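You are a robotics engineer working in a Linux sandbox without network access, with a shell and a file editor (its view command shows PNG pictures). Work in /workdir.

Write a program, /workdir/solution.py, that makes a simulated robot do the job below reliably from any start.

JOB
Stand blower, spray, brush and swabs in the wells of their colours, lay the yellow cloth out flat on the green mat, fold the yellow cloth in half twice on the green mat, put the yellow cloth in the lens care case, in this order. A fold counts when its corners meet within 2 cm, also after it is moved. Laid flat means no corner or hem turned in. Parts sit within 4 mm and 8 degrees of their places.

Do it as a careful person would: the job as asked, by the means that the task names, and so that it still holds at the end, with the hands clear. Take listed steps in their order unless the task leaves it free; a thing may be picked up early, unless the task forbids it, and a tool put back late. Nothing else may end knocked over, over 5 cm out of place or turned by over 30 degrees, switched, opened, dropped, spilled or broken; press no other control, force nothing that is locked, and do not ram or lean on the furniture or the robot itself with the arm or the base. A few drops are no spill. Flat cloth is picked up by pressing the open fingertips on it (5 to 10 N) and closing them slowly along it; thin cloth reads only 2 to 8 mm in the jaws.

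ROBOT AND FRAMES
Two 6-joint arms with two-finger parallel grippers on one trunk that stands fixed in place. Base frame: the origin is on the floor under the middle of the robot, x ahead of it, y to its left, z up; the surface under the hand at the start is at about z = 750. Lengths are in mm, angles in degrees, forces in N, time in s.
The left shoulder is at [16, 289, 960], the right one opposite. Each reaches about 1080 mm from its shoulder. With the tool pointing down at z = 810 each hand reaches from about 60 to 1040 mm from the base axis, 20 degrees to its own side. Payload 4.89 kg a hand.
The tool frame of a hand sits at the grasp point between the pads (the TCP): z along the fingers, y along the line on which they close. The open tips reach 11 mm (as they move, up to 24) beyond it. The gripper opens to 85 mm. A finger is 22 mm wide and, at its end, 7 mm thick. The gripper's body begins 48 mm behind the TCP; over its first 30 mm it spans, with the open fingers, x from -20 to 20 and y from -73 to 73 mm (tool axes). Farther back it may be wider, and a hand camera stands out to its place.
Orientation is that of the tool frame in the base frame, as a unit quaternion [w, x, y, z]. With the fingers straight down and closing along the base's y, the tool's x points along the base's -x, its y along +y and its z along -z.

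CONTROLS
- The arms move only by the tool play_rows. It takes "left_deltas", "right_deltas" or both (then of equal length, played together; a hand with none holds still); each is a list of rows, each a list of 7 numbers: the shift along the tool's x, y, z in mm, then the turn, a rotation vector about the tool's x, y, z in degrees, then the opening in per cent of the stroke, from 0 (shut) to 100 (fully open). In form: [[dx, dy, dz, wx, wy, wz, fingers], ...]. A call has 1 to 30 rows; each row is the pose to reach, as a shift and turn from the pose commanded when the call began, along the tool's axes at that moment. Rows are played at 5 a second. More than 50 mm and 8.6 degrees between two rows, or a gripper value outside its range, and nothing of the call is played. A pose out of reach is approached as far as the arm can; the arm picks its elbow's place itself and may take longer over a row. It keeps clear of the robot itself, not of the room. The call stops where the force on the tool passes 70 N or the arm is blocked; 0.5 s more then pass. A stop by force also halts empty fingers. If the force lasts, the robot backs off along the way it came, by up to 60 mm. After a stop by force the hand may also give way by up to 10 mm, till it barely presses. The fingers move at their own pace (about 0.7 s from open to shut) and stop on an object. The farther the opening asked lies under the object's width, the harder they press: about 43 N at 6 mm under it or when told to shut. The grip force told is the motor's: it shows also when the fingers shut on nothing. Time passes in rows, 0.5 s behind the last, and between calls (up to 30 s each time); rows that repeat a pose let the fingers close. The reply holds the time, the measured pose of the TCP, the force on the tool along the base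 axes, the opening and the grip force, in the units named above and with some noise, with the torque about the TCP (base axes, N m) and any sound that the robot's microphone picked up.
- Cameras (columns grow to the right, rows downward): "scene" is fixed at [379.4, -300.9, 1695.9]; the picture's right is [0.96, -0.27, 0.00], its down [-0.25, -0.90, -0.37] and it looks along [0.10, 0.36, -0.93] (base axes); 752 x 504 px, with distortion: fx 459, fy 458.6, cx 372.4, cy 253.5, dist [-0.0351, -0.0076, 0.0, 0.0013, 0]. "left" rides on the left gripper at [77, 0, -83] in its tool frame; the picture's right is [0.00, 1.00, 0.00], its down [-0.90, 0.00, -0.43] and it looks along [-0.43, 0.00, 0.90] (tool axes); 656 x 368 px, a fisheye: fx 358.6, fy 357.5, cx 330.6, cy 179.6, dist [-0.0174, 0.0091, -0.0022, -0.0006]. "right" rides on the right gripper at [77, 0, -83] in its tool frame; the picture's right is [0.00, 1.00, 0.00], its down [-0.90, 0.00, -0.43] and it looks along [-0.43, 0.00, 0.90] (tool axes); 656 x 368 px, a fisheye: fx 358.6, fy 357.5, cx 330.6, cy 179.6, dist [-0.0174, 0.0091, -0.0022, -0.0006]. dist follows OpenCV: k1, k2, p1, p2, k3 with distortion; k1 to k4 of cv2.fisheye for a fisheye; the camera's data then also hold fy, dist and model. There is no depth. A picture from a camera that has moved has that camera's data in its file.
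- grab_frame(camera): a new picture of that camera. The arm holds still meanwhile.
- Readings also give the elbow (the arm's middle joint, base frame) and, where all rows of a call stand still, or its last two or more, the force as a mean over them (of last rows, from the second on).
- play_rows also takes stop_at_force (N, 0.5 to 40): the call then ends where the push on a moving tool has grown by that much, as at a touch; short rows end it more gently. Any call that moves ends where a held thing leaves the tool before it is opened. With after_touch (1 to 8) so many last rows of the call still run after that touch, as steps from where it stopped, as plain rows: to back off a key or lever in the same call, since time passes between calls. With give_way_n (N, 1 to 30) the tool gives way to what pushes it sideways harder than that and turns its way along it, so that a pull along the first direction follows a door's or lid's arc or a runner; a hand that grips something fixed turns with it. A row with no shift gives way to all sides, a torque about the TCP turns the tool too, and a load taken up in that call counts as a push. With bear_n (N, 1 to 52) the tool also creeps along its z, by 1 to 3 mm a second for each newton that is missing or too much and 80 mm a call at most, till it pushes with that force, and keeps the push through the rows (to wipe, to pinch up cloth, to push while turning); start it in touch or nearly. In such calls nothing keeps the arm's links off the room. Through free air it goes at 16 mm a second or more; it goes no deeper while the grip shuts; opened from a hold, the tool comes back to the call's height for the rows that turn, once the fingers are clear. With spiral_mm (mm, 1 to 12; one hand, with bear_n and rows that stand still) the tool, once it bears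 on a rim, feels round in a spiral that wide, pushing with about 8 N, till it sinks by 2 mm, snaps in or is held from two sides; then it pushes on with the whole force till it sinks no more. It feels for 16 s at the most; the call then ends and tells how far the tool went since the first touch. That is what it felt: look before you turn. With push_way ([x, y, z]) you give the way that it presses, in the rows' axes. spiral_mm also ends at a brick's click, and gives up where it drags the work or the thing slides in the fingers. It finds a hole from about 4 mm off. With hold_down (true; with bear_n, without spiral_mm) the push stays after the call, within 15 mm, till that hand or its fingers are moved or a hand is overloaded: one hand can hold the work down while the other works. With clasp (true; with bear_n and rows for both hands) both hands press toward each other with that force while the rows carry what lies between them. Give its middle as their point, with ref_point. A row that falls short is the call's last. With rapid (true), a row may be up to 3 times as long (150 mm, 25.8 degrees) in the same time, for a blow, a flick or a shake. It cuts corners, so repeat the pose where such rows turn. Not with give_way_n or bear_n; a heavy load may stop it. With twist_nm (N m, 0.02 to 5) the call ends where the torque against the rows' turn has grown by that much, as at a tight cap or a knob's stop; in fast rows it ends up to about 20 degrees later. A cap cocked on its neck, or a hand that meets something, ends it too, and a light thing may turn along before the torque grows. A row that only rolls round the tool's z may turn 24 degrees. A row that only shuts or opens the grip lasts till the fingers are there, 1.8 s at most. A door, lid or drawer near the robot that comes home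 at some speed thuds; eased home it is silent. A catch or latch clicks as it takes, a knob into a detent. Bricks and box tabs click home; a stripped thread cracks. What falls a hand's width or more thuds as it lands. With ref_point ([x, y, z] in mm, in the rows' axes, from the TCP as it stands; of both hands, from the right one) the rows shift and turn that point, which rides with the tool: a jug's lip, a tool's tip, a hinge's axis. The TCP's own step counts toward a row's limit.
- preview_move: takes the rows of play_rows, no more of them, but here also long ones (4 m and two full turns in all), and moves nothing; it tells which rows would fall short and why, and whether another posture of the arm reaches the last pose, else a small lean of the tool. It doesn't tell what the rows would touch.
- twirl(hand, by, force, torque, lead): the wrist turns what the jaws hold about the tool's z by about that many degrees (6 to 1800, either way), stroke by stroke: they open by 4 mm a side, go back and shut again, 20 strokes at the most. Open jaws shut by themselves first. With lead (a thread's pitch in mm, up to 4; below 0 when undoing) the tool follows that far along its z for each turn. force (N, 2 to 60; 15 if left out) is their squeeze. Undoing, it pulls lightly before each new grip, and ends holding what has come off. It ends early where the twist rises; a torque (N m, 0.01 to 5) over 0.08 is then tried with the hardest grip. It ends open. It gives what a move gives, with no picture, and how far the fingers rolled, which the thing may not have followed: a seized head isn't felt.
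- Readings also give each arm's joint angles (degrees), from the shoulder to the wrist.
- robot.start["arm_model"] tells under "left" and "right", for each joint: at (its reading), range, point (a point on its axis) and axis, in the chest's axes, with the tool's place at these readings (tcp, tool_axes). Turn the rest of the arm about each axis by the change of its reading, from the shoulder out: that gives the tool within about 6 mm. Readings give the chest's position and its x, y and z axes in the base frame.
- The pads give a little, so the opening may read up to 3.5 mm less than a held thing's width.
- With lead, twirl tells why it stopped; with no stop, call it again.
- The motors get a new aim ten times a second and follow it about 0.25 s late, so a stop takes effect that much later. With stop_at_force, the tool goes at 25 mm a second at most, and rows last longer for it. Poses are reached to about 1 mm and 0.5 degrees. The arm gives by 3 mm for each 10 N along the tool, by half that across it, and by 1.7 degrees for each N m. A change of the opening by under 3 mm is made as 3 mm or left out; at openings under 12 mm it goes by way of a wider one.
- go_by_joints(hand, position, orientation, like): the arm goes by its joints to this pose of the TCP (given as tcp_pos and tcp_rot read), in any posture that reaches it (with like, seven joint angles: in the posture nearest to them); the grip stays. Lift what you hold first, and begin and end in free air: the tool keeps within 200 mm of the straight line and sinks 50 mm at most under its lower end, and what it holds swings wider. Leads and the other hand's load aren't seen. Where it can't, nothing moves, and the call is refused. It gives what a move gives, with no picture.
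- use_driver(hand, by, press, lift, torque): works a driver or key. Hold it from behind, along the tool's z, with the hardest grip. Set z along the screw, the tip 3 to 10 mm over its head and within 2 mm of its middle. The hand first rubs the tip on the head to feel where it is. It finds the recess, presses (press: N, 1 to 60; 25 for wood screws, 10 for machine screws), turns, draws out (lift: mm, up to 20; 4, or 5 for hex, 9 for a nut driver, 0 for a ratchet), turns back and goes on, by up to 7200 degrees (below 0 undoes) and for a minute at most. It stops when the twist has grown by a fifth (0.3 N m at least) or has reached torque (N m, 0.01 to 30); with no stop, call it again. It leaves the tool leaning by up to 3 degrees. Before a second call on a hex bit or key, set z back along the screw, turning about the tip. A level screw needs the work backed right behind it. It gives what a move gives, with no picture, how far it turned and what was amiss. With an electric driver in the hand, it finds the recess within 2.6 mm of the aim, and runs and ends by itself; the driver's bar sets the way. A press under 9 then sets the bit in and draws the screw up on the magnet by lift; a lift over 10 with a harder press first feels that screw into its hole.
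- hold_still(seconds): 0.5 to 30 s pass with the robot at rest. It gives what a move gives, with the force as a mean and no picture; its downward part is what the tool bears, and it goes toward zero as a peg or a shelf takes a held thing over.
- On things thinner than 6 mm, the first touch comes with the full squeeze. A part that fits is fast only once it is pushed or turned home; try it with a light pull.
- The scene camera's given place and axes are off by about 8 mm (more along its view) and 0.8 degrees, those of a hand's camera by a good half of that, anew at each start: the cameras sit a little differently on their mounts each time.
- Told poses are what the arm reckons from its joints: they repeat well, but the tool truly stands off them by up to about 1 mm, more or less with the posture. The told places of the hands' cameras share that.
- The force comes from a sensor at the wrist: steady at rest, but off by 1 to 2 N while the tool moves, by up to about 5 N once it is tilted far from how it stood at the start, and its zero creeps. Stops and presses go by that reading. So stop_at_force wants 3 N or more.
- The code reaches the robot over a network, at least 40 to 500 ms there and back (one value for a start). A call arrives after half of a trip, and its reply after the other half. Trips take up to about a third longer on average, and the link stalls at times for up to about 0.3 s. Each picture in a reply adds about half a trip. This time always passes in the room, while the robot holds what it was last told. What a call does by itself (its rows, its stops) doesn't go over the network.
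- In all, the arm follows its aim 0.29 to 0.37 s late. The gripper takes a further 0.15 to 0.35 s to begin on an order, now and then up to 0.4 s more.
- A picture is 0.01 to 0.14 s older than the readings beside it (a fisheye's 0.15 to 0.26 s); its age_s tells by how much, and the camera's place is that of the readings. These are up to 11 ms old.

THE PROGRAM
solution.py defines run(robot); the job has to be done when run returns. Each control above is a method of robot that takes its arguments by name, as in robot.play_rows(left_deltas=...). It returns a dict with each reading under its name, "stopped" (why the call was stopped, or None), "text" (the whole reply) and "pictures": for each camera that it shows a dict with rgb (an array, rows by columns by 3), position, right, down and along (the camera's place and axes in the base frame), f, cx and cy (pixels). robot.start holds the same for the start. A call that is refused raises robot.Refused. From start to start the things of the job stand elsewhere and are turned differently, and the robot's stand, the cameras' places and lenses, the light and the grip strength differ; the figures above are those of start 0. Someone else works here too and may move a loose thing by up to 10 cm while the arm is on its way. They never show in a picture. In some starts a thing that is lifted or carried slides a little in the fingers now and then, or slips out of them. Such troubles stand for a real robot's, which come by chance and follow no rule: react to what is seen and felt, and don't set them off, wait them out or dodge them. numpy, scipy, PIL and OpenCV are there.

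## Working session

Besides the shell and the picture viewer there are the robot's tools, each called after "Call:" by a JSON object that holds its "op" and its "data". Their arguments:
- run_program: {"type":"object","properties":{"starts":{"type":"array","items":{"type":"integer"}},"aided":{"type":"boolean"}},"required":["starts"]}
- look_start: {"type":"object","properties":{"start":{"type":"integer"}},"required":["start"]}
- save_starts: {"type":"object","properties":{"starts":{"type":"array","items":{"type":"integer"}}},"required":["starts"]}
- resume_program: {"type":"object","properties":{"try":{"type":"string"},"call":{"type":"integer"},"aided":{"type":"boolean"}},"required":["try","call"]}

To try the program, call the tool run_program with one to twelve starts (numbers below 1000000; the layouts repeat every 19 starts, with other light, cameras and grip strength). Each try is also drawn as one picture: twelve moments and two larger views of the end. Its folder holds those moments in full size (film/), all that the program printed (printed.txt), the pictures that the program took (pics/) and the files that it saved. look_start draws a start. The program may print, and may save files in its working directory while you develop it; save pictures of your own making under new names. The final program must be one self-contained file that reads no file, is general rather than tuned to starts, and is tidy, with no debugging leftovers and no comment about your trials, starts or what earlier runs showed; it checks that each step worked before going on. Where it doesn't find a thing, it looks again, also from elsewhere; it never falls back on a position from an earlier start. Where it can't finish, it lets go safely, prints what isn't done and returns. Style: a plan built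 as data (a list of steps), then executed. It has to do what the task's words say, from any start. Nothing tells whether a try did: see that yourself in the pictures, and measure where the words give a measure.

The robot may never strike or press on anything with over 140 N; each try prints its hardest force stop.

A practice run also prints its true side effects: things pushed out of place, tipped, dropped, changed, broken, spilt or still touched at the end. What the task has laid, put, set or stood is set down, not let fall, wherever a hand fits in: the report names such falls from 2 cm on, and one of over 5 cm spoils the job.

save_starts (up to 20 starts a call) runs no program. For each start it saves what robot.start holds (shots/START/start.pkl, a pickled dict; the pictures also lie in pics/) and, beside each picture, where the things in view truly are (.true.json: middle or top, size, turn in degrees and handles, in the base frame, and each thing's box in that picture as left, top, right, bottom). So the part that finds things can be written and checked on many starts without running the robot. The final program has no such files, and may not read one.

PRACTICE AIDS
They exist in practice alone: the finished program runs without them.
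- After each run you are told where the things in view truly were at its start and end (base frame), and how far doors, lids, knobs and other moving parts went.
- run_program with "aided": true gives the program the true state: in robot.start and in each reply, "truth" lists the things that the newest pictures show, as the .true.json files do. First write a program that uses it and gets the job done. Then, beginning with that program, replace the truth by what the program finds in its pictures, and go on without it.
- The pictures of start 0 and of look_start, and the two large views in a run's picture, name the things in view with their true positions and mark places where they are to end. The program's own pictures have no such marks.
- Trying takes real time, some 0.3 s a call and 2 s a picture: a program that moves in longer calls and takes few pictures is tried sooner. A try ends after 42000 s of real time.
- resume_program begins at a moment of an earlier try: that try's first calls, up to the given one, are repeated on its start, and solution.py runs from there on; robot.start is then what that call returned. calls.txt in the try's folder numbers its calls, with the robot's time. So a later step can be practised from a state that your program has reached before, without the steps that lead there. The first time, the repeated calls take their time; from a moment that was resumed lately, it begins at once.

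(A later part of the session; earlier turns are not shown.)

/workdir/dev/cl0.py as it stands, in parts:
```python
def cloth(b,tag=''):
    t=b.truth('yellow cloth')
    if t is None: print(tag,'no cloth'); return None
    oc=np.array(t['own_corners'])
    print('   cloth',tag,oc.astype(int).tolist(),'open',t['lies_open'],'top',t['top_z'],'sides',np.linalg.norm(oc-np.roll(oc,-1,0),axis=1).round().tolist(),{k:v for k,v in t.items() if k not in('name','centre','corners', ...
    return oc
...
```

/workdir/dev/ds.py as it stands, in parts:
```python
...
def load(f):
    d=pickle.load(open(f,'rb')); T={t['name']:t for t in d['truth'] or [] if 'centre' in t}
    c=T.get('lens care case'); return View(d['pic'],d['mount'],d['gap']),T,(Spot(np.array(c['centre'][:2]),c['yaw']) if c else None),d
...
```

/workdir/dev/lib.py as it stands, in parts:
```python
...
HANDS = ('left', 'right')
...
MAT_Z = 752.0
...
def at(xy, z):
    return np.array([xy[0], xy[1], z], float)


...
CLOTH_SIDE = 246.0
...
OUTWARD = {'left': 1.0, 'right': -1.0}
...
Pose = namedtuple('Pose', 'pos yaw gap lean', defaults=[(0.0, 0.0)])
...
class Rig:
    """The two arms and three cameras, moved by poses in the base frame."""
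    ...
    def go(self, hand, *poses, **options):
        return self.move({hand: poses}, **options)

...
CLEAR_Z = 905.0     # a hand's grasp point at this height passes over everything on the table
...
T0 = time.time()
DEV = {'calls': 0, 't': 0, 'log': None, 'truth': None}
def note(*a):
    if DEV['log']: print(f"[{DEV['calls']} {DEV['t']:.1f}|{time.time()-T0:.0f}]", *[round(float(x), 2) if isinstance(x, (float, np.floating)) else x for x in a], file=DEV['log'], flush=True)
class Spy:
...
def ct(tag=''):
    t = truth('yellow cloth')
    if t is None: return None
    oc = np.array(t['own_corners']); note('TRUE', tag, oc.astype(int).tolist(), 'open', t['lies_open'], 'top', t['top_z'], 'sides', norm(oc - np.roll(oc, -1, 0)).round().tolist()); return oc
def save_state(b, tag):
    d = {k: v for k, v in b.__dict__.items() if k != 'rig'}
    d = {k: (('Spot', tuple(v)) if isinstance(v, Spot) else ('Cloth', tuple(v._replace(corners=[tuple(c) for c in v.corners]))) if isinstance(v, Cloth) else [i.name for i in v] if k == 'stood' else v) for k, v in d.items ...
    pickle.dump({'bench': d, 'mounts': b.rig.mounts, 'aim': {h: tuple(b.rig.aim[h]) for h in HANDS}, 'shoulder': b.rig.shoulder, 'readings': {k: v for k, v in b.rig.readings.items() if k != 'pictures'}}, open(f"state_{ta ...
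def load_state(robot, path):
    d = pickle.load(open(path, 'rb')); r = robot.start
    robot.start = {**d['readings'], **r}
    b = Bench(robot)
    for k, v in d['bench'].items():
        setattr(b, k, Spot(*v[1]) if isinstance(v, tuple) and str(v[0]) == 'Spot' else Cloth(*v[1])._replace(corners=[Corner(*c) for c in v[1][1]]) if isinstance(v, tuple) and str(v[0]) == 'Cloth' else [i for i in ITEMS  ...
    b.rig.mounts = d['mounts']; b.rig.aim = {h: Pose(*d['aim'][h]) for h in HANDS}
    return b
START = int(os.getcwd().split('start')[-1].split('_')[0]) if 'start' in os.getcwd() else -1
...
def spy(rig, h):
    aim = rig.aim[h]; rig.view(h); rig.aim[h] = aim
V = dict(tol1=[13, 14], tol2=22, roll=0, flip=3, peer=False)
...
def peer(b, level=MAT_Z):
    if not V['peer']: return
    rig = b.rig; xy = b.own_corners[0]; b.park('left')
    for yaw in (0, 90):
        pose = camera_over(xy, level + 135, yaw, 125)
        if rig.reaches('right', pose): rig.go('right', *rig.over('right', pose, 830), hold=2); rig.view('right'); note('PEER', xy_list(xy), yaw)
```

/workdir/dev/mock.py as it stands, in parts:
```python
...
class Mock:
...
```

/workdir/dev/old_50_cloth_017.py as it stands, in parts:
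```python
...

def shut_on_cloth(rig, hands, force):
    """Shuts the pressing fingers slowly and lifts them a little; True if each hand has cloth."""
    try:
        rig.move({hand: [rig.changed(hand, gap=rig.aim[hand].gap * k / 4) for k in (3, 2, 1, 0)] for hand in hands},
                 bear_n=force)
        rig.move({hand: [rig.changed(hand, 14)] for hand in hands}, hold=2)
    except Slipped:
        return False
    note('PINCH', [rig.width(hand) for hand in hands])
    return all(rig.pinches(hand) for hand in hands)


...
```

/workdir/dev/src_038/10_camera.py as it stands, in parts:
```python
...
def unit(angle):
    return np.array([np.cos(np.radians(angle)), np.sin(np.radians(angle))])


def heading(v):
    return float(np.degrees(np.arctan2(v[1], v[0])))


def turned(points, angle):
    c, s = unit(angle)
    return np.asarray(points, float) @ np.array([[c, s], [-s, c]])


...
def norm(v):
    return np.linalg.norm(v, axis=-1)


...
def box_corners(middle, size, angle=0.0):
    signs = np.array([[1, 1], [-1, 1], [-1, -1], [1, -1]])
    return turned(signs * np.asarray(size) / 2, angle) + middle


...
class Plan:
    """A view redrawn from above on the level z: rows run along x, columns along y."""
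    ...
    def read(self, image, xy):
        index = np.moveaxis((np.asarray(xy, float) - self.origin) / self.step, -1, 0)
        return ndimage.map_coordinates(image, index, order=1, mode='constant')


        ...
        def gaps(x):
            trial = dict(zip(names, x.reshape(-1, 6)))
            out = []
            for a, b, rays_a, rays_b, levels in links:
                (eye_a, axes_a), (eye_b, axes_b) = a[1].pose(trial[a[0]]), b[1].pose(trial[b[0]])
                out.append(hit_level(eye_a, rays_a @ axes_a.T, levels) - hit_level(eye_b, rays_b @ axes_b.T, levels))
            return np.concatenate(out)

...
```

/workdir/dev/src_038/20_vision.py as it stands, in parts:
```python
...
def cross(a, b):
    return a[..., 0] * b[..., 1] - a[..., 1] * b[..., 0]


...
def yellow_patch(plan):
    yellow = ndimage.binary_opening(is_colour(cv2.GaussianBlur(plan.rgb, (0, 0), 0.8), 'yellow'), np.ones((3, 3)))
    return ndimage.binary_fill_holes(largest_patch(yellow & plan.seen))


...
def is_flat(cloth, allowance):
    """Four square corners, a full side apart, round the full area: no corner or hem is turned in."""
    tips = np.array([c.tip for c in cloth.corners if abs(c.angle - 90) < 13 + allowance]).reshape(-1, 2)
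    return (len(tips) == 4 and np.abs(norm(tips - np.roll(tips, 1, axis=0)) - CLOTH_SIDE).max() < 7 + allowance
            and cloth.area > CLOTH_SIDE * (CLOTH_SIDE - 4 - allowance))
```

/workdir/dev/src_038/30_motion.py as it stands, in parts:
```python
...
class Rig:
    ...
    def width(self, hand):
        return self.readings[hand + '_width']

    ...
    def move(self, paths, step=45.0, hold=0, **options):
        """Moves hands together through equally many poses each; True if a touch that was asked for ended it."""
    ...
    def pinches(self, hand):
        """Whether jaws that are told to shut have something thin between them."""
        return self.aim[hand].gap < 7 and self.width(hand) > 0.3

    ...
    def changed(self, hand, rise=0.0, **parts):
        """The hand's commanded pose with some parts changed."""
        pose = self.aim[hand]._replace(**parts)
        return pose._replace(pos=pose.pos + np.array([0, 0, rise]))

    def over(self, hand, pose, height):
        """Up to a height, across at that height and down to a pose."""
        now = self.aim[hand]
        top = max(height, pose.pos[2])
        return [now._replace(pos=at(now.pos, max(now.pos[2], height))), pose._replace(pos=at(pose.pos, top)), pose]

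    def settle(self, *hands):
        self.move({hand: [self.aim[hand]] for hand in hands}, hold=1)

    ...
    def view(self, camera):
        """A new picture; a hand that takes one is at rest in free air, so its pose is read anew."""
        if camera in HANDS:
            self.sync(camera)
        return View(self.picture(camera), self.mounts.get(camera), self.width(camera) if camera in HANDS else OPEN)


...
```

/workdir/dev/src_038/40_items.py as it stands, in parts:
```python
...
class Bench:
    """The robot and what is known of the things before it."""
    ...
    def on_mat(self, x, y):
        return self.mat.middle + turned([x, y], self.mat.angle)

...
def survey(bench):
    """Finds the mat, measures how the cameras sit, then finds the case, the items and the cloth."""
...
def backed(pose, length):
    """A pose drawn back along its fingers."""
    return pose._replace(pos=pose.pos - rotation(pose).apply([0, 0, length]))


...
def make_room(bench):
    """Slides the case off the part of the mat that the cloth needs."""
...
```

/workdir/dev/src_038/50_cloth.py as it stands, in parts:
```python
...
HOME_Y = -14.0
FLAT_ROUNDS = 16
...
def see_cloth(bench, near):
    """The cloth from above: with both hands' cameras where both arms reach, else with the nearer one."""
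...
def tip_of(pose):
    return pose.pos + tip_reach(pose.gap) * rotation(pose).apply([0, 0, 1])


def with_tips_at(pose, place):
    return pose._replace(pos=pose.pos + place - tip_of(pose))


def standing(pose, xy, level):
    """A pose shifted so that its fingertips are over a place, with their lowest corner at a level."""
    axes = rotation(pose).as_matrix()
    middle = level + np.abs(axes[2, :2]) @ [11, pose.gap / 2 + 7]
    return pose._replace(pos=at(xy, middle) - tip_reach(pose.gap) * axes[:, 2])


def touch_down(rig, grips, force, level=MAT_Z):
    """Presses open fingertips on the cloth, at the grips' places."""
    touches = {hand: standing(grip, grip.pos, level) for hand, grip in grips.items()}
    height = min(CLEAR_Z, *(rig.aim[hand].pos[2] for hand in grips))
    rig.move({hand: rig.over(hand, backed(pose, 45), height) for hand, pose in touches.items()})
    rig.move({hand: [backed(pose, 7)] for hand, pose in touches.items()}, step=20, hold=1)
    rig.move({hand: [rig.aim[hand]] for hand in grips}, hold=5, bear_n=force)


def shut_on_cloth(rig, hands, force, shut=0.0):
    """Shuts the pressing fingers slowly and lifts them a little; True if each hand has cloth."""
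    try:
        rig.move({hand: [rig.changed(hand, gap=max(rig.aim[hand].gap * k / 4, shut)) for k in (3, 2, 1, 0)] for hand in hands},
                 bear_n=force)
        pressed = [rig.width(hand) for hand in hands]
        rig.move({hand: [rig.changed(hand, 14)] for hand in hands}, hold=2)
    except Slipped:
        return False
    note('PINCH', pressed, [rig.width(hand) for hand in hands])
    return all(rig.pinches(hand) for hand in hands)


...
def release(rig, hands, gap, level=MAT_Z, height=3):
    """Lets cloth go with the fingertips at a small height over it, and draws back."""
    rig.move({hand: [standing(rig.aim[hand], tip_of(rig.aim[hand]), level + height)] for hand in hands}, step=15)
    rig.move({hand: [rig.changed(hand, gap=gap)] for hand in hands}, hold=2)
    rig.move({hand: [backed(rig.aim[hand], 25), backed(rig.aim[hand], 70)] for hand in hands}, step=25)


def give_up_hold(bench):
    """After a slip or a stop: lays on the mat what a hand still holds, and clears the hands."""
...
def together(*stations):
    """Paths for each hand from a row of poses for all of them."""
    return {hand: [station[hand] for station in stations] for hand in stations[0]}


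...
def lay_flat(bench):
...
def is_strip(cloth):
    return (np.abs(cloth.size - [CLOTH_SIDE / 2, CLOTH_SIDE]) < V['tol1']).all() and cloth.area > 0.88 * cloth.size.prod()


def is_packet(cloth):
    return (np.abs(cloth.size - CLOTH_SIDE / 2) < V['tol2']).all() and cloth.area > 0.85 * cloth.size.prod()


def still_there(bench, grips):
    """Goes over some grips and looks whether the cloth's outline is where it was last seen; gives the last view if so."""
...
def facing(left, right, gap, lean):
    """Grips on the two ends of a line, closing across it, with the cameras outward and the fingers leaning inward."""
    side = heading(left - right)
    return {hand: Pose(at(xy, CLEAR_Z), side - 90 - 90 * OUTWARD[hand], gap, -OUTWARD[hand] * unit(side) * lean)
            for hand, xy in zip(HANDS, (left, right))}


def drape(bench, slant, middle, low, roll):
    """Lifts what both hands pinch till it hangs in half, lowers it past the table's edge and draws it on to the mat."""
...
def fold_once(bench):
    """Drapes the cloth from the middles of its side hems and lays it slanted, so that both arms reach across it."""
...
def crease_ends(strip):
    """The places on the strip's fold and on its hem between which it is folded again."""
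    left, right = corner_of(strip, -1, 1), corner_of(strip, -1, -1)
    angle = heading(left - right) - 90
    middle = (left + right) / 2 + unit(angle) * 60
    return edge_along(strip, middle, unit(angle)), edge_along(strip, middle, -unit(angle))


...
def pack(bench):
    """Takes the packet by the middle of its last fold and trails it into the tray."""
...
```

```bash
cd /workdir/dev; python3 - <<'E'
p='src/50_cloth.py'; s=open(p).read()
s=s.replace("""    rig.move({hand: rig.over(hand, backed(pose, 45), height) for hand, pose in touches.items()})
    rig.move({hand: [backed(pose, 7)] for hand, pose in touches.items()}, step=20, hold=1)
""","""    rig.move({hand: [*rig.over(hand, backed(pose, 45), height), backed(pose, 25), backed(pose, 7)]
              for hand, pose in touches.items()}, hold=1)
""")
s=s.replace("""def shut_on_cloth(rig, hands, force, shut=0.0):""","""def shut_on_cloth(rig, hands, force):""")
s=s.replace("""        rig.move({hand: [rig.changed(hand, gap=max(rig.aim[hand].gap * k / 4, shut)) for k in (3, 2, 1, 0)] for hand in hands},
                 bear_n=force)
""","""        rig.move({hand: [rig.changed(hand, 0.02 * share, gap=rig.aim[hand].gap * (1 - share)) for share in (0.25, 0.5, 0.75, 1)]
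                  for hand in hands}, hold=1, bear_n=force)
""")
open(p,'w').write(s)
E
cat > e28.py <<'E'
B = lambda stroke, contact, lean, order='both': dict(kind='B', stroke=stroke, contact=contact, lean=lean, order=order)
A = dict(kind='A', lean=25)
F = dict(kind='F', lean=25, contact=-4)
TABLE = {
 171: [B(12, 4, 25), B(15, 4, 25)], 172: [B(12, 4, 25), A], 173: [B(12, 4, 25), F], 175: [B(15, 4, 25), A],
 176: [B(15, 5, 25), F], 178: [B(9, 3, 25), B(14, 4, 25)], 179: [B(9, 3, 32), B(14, 4, 32)], 181: [B(12, 4, 32), F],
 183: [B(12, 4, 25, 'right'), A], 184: [B(15, 4, 32), B(10, 3, 25)], 186: [B(12, 3, 25, 'right'), B(15, 4, 25)], 188: [B(18, 6, 25), B(12, 4, 25)],
}
class Late(BaseException): pass
_play = Rig.play
def _timed(s, rows, options):
    if time.time() - T0 > 3700: raise Late
    return _play(s, rows, options)
Rig.play = _timed
def lens(oc): return np.sort(norm(oc - np.roll(oc, -1, 0))).round() if oc is not None else np.zeros(4)
def hem_seen(view, near, across):
    plan = Plan(view, near, 50, MAT_Z + 1.5, 0.5)
    offsets = plan.xy[yellow_patch(plan)] - near
    aside = cross(across, offsets)
    found = [(offsets[np.abs(aside - t) < 1] @ across).min(initial=25) for t in (-26, -23, -20, 20, 23, 26)]
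    note('HEM', np.array(found))
    return near + across * max(np.median(found[:3]), np.median(found[3:]))
def bare_lower_hem(rig, hem, across, stroke):
    touch_down(rig, {'right': Pose(at(hem + across * 43, CLEAR_Z), heading(across) - 90, 54.0)}, 7)
    pressed = rig.aim['right']
    rig.go('right', *[pressed._replace(pos=pressed.pos + at(across * stroke * k / 4, 0), gap=pressed.gap - stroke * k / 2) for k in (1, 2)], hold=2, bear_n=7)
    spy(rig, 'right'); spy(rig, 'left'); ct('rucked')
    rig.go('right', rig.changed('right', 30), step=15)
def look_at_hem(rig, grip, hem, across):
    rig.go('right', backed(standing(grip, grip.pos, MAT_Z), 55), hold=2)
    return hem_seen(rig.view('right'), hem, across)
def tent(rig, across, rise):
    low = rig.aim['left']
    rig.go('left', standing(low, tip_of(low)[:2] - across * (112 - np.sqrt(112 ** 2 - rise ** 2)), MAT_Z + rise), step=10, hold=1)
def take(b, v):
    rig = b.rig; more = 11 * unit(v['lean'])[0]
    fold, hem = crease_ends(b.cloth); across = unit(heading(fold - hem)); note('ENDS', fold, hem, v)
    grips_at = lambda hem, contact: facing(fold - across * (5 + more), hem + across * (contact + more), 40., v['lean'])
    grips = grips_at(hem, 6); still_there(b, grips)
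    if v['kind'] == 'B':
        bare_lower_hem(rig, hem, across, v['stroke'])
        hem = look_at_hem(rig, grips['right'], hem, across); ct('bared')
        grips = grips_at(hem, v['contact'])
        if v['order'] == 'both':
            touch_down(rig, grips, 7); spy(rig, 'right'); ct('pressed'); ok = shut_on_cloth(rig, HANDS, 7)
        else:
            touch_down(rig, {'right': grips['right']}, 7); spy(rig, 'right'); ct('pressed'); ok = shut_on_cloth(rig, ['right'], 7); spy(rig, 'right'); ct('right pinched')
            touch_down(rig, {'left': grips['left']}, 7); ok = shut_on_cloth(rig, ['left'], 7) and ok
    elif v['kind'] == 'A':
        touch_down(rig, grips, 7); ok = shut_on_cloth(rig, ['left'], 7); tent(rig, across, 60); spy(rig, 'right'); ct('tent')
        rig.go('right', rig.aim['right'], hold=3, bear_n=7); ok = shut_on_cloth(rig, ['right'], 7) and ok
    else:
        touch_down(rig, {'left': grips['left']}, 7); ok = shut_on_cloth(rig, ['left'], 7); tent(rig, across, 60)
        hem = look_at_hem(rig, grips['right'], hem, across); ct('tent')
        touch_down(rig, {'right': grips_at(hem, v['contact'])['right']}, 7); spy(rig, 'right'); ct('pressed'); ok = shut_on_cloth(rig, ['right'], 7) and ok
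    rig.settle(*HANDS); spy(rig, 'left'); spy(rig, 'right'); sides = lens(ct('hem pinched')); note('SIDES', ok, sides, [rig.width(h) for h in HANDS])
    return ok and sides[3] - sides[2] < 16 and sides[3] < 226
def taut(rig, leans):
    fold, hem = (tip_of(rig.aim[hand]) for hand in HANDS); across = unit(heading(fold - hem))
    def holding(span):
        return {hand: with_tips_at(rig.changed(hand, lean=across * lean), at(fold[:2] - across * back, MAT_Z + 70))
                for hand, lean, back in (('left', leans[0], 0), ('right', leans[1], span))}
    rig.move(together(holding(norm(fold - hem))), step=15, hold=1); spy(rig, 'right'); ct('lifted')
    rig.move(together(holding(norm(fold - hem) + 36)), step=2, stop_at_force=3)
    span = norm(tip_of(rig.aim['left']) - tip_of(rig.aim['right'])) - 2
    rig.move(together(holding(span)))
    note('TAUT2', norm(fold - hem), span, [rig.width(h) for h in HANDS]); spy(rig, 'left'); spy(rig, 'right'); ct('taut')
def iron(b, strip):
    rig = b.rig; along = unit(strip.angle + 90); half = strip.size[1] / 2
    grips = facing(strip.middle + along * (half - 33), strip.middle - along * (half - 33), 64., 20)
    touch_down(rig, grips, 7); stroke = CLOTH_SIDE / 2 - half + 10
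    rig.move({h: [rig.changed(h, pos=rig.aim[h].pos + at(along * OUTWARD[h] * stroke, 0))] for h in HANDS}, step=3, hold=1, bear_n=7)
    rig.move({h: [rig.changed(h, 45)] for h in HANDS}, step=20)
def fold2(b, variants):
    rig = b.rig
    for k, v in enumerate(variants):
        good = take(b, v)
        if good or k == len(variants) - 1 and all(rig.pinches(h) for h in HANDS): break
        if v['kind'] != 'B': rig.go('left', standing(rig.aim['left'], tip_of(rig.aim['left'])[:2] + unit(b.cloth.angle) * 17, MAT_Z + 14), step=10)
        release(rig, HANDS, 40); see_cloth(b, b.cloth.middle); note('GAPS put back', gaps(ct('back')), b.cloth.size)
        iron(b, b.cloth); see_cloth(b, b.cloth.middle); note('GAPS ironed', gaps(ct('ironed')), b.cloth.size)
        if not is_strip(b.cloth): raise Spoiled
    else: raise Spoiled
    taut(rig, (-v['lean'], v['lean']) if v['kind'] == 'B' else (-23, 2) if v['kind'] == 'F' else (-23, 12))
    middle = b.on_mat(-25, HOME_Y)
    packet = drape(b, 0, middle, 17, V['roll'])
    b.own_corners = [middle - turned([CLOTH_SIDE / 4] * 2, b.mat.angle)]
    note('GAPS fold2', gaps(ct('fold2')), packet.size, packet.area / packet.size.prod()); peer(b)
    if not is_packet(packet): raise Spoiled
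def run(robot):
    global FLAT_ROUNDS
    b = Bench(Spy(robot)); variants = TABLE[START]; V.update(tol1=[20, 22], tol2=35, roll=25, flip=3, peer=True); FLAT_ROUNDS = 8
    try:
        survey(b); make_room(b)
        for cycle in range(2):
            try:
                try: lay_flat(b)
                except Trouble as e:
                    note('NOT FLAT', e)
                    if not is_flat(see_cloth(b, b.cloth.middle), 14): continue
                save_state(b, f'flat{cycle}'); fold_once(b); save_state(b, f'strip{cycle}')
                fold2(b, variants); save_state(b, f'packet{cycle}')
                pack(b); note('PACKED'); save_state(b, f'tray{cycle}'); break
            except (Spoiled, Slipped, Blocked, Trouble, robot.Refused) as e:
                note('SETBACK', repr(e), traceback.format_exc()[-300:])
                if time.time() - T0 > 2400: break
                if not isinstance(e, Spoiled): give_up_hold(b)
    except Late: note('LATE')
    except BaseException: note(traceback.format_exc()); print('exception')
E
./mk.sh e28.py; cat > /tmp/mk28.py <<'E'
import sys; sys.argv=['x','171']; sys.path.insert(0,'/workdir/dev')
from mock import *
import shutil
exec(open('/workdir/dev/e28.py').read(), lib.__dict__)
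path='/workdir/runs/007_start64/state_room.pkl'
def bench(shapes):
    m=Mock(shapes,pickle.load(open(path,'rb'))['readings']); b=load_state(Spy(m),path); b.rig.mounts={}; see_cloth(b,shapes[0].mean(0)); return b,m
lib.TWO_LAYERS=1.5
V.update(tol1=[20, 22], tol2=35, roll=25, flip=3, peer=True)
S=box_corners([545,6],[128,246],35); P=box_corners([520,-4],[126,126],1)
for vs in ([lib.B(12,4,25)],[lib.B(12,4,32,'right')],[lib.A],[lib.F]):
    b,m=bench([S,P]); lib.fold2(b,vs); print('ok',DEV['t']); shutil.copy('log.txt','log_%s.txt'%vs[0]['kind'])
b,m=bench([S]); lib.iron(b,b.cloth); print(open('log.txt').read()[-900:])
b,m=bench([box_corners([545,2],[246,246],1),S]); fold_once(b)
E
python3 /tmp/mk28.py; cut -c1-200 /tmp/mock_start171/log_B.txt | head -50
```

```text
ok 68.10000000000001
ok 75.9
ok 60.99999999999999
ok 64.99999999999999
5] outline area 0.53 [545.     5.86] [129.53 247.31] 35.01 [([562, -131], 91, 0.3, 96), ([668, -57], 90, 0.3, 147), ([527, 143], 89, 0.6, 358), ([421, 70], 89, 0.2, 341)]
[176 9.4|5] move None {} ('left', array([488.16,  87.  , 778.88]), array([-0.1, -0.4, -0.1]), 64.0) ('right', array([601.83, -75.28, 778.88]), array([ 0.1, -0.6, -0.6]), 64.0)
[177 11.3|5] move None {'bear_n': 7} ('left', array([488.16,  87.  , 777.  ]), array([-0.1, -0.4, -0.1]), 64.0) ('right', array([601.83, -75.28, 777.  ]), array([ 0.1, -0.6, -0.6]), 64.0)
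[178 13.0|5] move None {'bear_n': 7} ('left', array([482.8 ,  94.66, 777.  ]), array([-0.1, -0.4, -0.1]), 64.0) ('right', array([607.2 , -82.94, 777.  ]), array([ 0.1, -0.6, -0.6]), 64.0)
[179 14.3|5] move None {} ('left', array([482.8 ,  94.66, 822.  ]), array([-0.1, -0.4, -0.1]), 64.0) ('right', array([607.2 , -82.94, 822.  ]), array([ 0.1, -0.6, -0.6]), 64.0)

[44 3.5|1] move None {} ('left', array([ 487.,  136., 1117.]), array([-0.1, -0.4, -0.1]), 85.0) ('right', array([ 484.72, -123.59, 1117.49]), array([ 0.1, -0.6, -0.6]), 85.0)
[45 3.5|1] view left
[46 3.5|1] view right
[46 3.5|1] TRUE seen [[630, -200, 751], [580, -280, 751], [547, -411, 751], [713, -287, 755]] open 0.35 top 810.0 sides [94.0, 135.0, 207.0, 120.0]
[46 3.5|1] outline area 0.53 [545.     5.86] [129.53 247.31] 35.01 [([562, -131], 91, 0.3, 96), ([668, -57], 90, 0.3, 147), ([527, 143], 89, 0.6, 358), ([421, 70], 89, 0.2, 341)]
[46 3.5|1] ENDS [597.74  43.14] [492.48 -30.33] {'kind': 'B', 'stroke': 12, 'contact': 4, 'lean': 32, 'order': 'right'}
[47 9.6|1] move None {} ('left', array([652.05,  81.05, 886.75]), array([-0.1, -0.4, -0.1]), 39.99999999999999) ('right', array([438.99, -67.66, 886.75]), array([ 0.1, -0.6, -0.6]), 39.99999999999999)
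[48 9.6|2] view left
[48 9.6|2] differs 0
[49 9.6|2] view right
[49 9.6|2] differs 0
[50 14.7|2] move None {} ('right', array([527.74,  -5.72, 778.82]), array([ 0.1, -0.6, -0.6]), 53.99999999999999)
[51 16.6|2] move None {'bear_n': 7} ('right', array([527.74,  -5.72, 777.  ]), array([ 0.1, -0.6, -0.6]), 53.99999999999999)
[52 18.1|2] move None {'bear_n': 7} ('right', array([532.66,  -2.28, 777.  ]), array([ 0.1, -0.6, -0.6]), 42.0)
[53 18.1|2] view right
[54 18.1|2] view left
[54 18.1|2] TRUE rucked [[630, -200, 751], [580, -280, 751], [547, -411, 751], [713, -287, 755]] open 0.35 top 810.0 sides [94.0, 135.0, 207.0, 120.0]
[55 19.2|2] move None {} ('right', array([532.66,  -2.28, 807.  ]), array([ 0.1, -0.6, -0.6]), 42.0)
[56 23.5|2] move None {} ('right', array([471.58, -44.92, 825.25]), array([ 0.1, -0.6, -0.6]), 39.99999999999999)
[57 23.5|2] view right
[57 23.5|2] HEM [0.28 0.36 0.4  0.3  0.34 0.29]
[57 23.5|2] TRUE bared [[630, -200, 751], [580, -280, 751], [547, -411, 751], [713, -287, 755]] open 0.35 top 810.0 sides [94.0, 135.0, 207.0, 120.0]
[58 25.4|2] move None {} ('right', array([491.09, -31.3 , 782.44]), array([ 0.1, -0.6, -0.6]), 39.99999999999999)
[59 27.3|2] move None {'bear_n': 7} ('right', array([491.09, -31.3 , 777.  ]), array([ 0.1, -0.6, -0.6]), 39.99999999999999)
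[60 27.3|2] view right
[60 27.3|2] TRUE pressed [[630, -200, 751], [580, -280, 751], [547, -411, 751], [713, -287, 755]] open 0.35 top 810.0 sides [94.0, 135.0, 207.0, 120.0]
[61 29.0|2] move None {'bear_n': 7} ('right', array([491.09, -31.3 , 777.  ]), array([ 0.1, -0.6, -0.6]), 2.0)
[62 30.3|2] move None {} ('right', array([491.09, -31.3 , 791.  ]), array([ 0.1, -0.6, -0.6]), 2.0)
[62 30.3|2] PINCH [2.0] [2.0]
[63 30.3|2] view right
[63 30.3|2] TRUE right pinched [[630, -200, 751], [580, -280, 751], [547, -411, 751], [713, -287, 755]] open 0.35 top 810.0 sides [94.0, 135.0, 207.0, 120.0]
[64 32.6|2] move None {} ('left', array([598.6 ,  43.74, 782.44]), array([-0.1, -0.4, -0.1]), 39.99999999999999)
[65 34.5|2] move None {'bear_n': 7} ('left', array([598.6 ,  43.74, 777.  ]), array([-0.1, -0.4, -0.1]), 39.99999999999999)
[66 36.2|2] move None {'bear_n': 7} ('left', array([598.6 ,  43.74, 777.  ]), array([-0.1, -0.4, -0.1]), 2.0)
[67 37.5|2] move None {} ('left', array([598.6 ,  43.74, 791.  ]), array([-0.1, -0.4, -0.1]), 2.0)
[67 37.5|2] PINCH [2.0] [2.0]
[68 38.6|2] move None {} ('left', array([598.6 ,  43.74, 791.  ]), array([-0.1, -0.4, -0.1]), 2.0) ('right', array([491.09, -31.3 , 791.  ]), array([ 0.1, -0.6, -0.6]), 2.0)
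[69 38.6|2] view left
[70 38.6|2] view right
[70 38.6|2] TRUE hem pinched [[630, -200, 751], [580, -280, 751], [547, -411, 751], [713, -287, 755]] open 0.35 top 810.0 sides [94.0, 135.0, 207.0, 120.0]
[70 38.6|2] SIDES True [ 94. 120. 135. 207.] [2.0, 2.0]
[71 40.3|2] move None {} ('left', array([598.6 ,  43.74, 844.13]), array([-0.1, -0.4, -0.1]), 2.0) ('right', array([491.09, -31.3 , 844.13]), array([ 0.1, -0.6, -0.6]), 2.0)
[72 40.3|2] view right
[72 40.3|2] TRUE lifted [[630, -200, 751], [580, -280, 751], [547, -411, 751], [713, -287, 755]] open 0.35 top 810.0 sides [94.0, 135.0, 207.0, 120.0]
[73 44.6|2] move touch {'stop_at_force': 3} ('left', array([598.6 ,  43.74, 844.13]), array([-0.1, -0.4, -0.1]), 2.0) ('right', array([486.17, -34.73, 844.13]), array([ 0.1, -0.6, -0.6]), 2.0)
[74 45.5|2] move None {} ('left', array([597.69,  43.1 , 842.35]), array([-0.1, -0.4, -0.1]), 2.0) ('right', array([486.9 , -34.22, 842.35]), array([ 0.1, -0.6, -0.6]), 2.0)
[74 45.5|2] TAUT2 103.45 109.67 [2.0, 2.0]
[75 45.5|2] view left
[76 45.5|2] view right
[76 45.5|2] TRUE taut [[630, -200, 751], [580, -280, 751], [547, -411, 751], [713, -287, 755]] open 0.35 top 810.0 sides [94.0, 135.0, 207.0, 120.0]
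```

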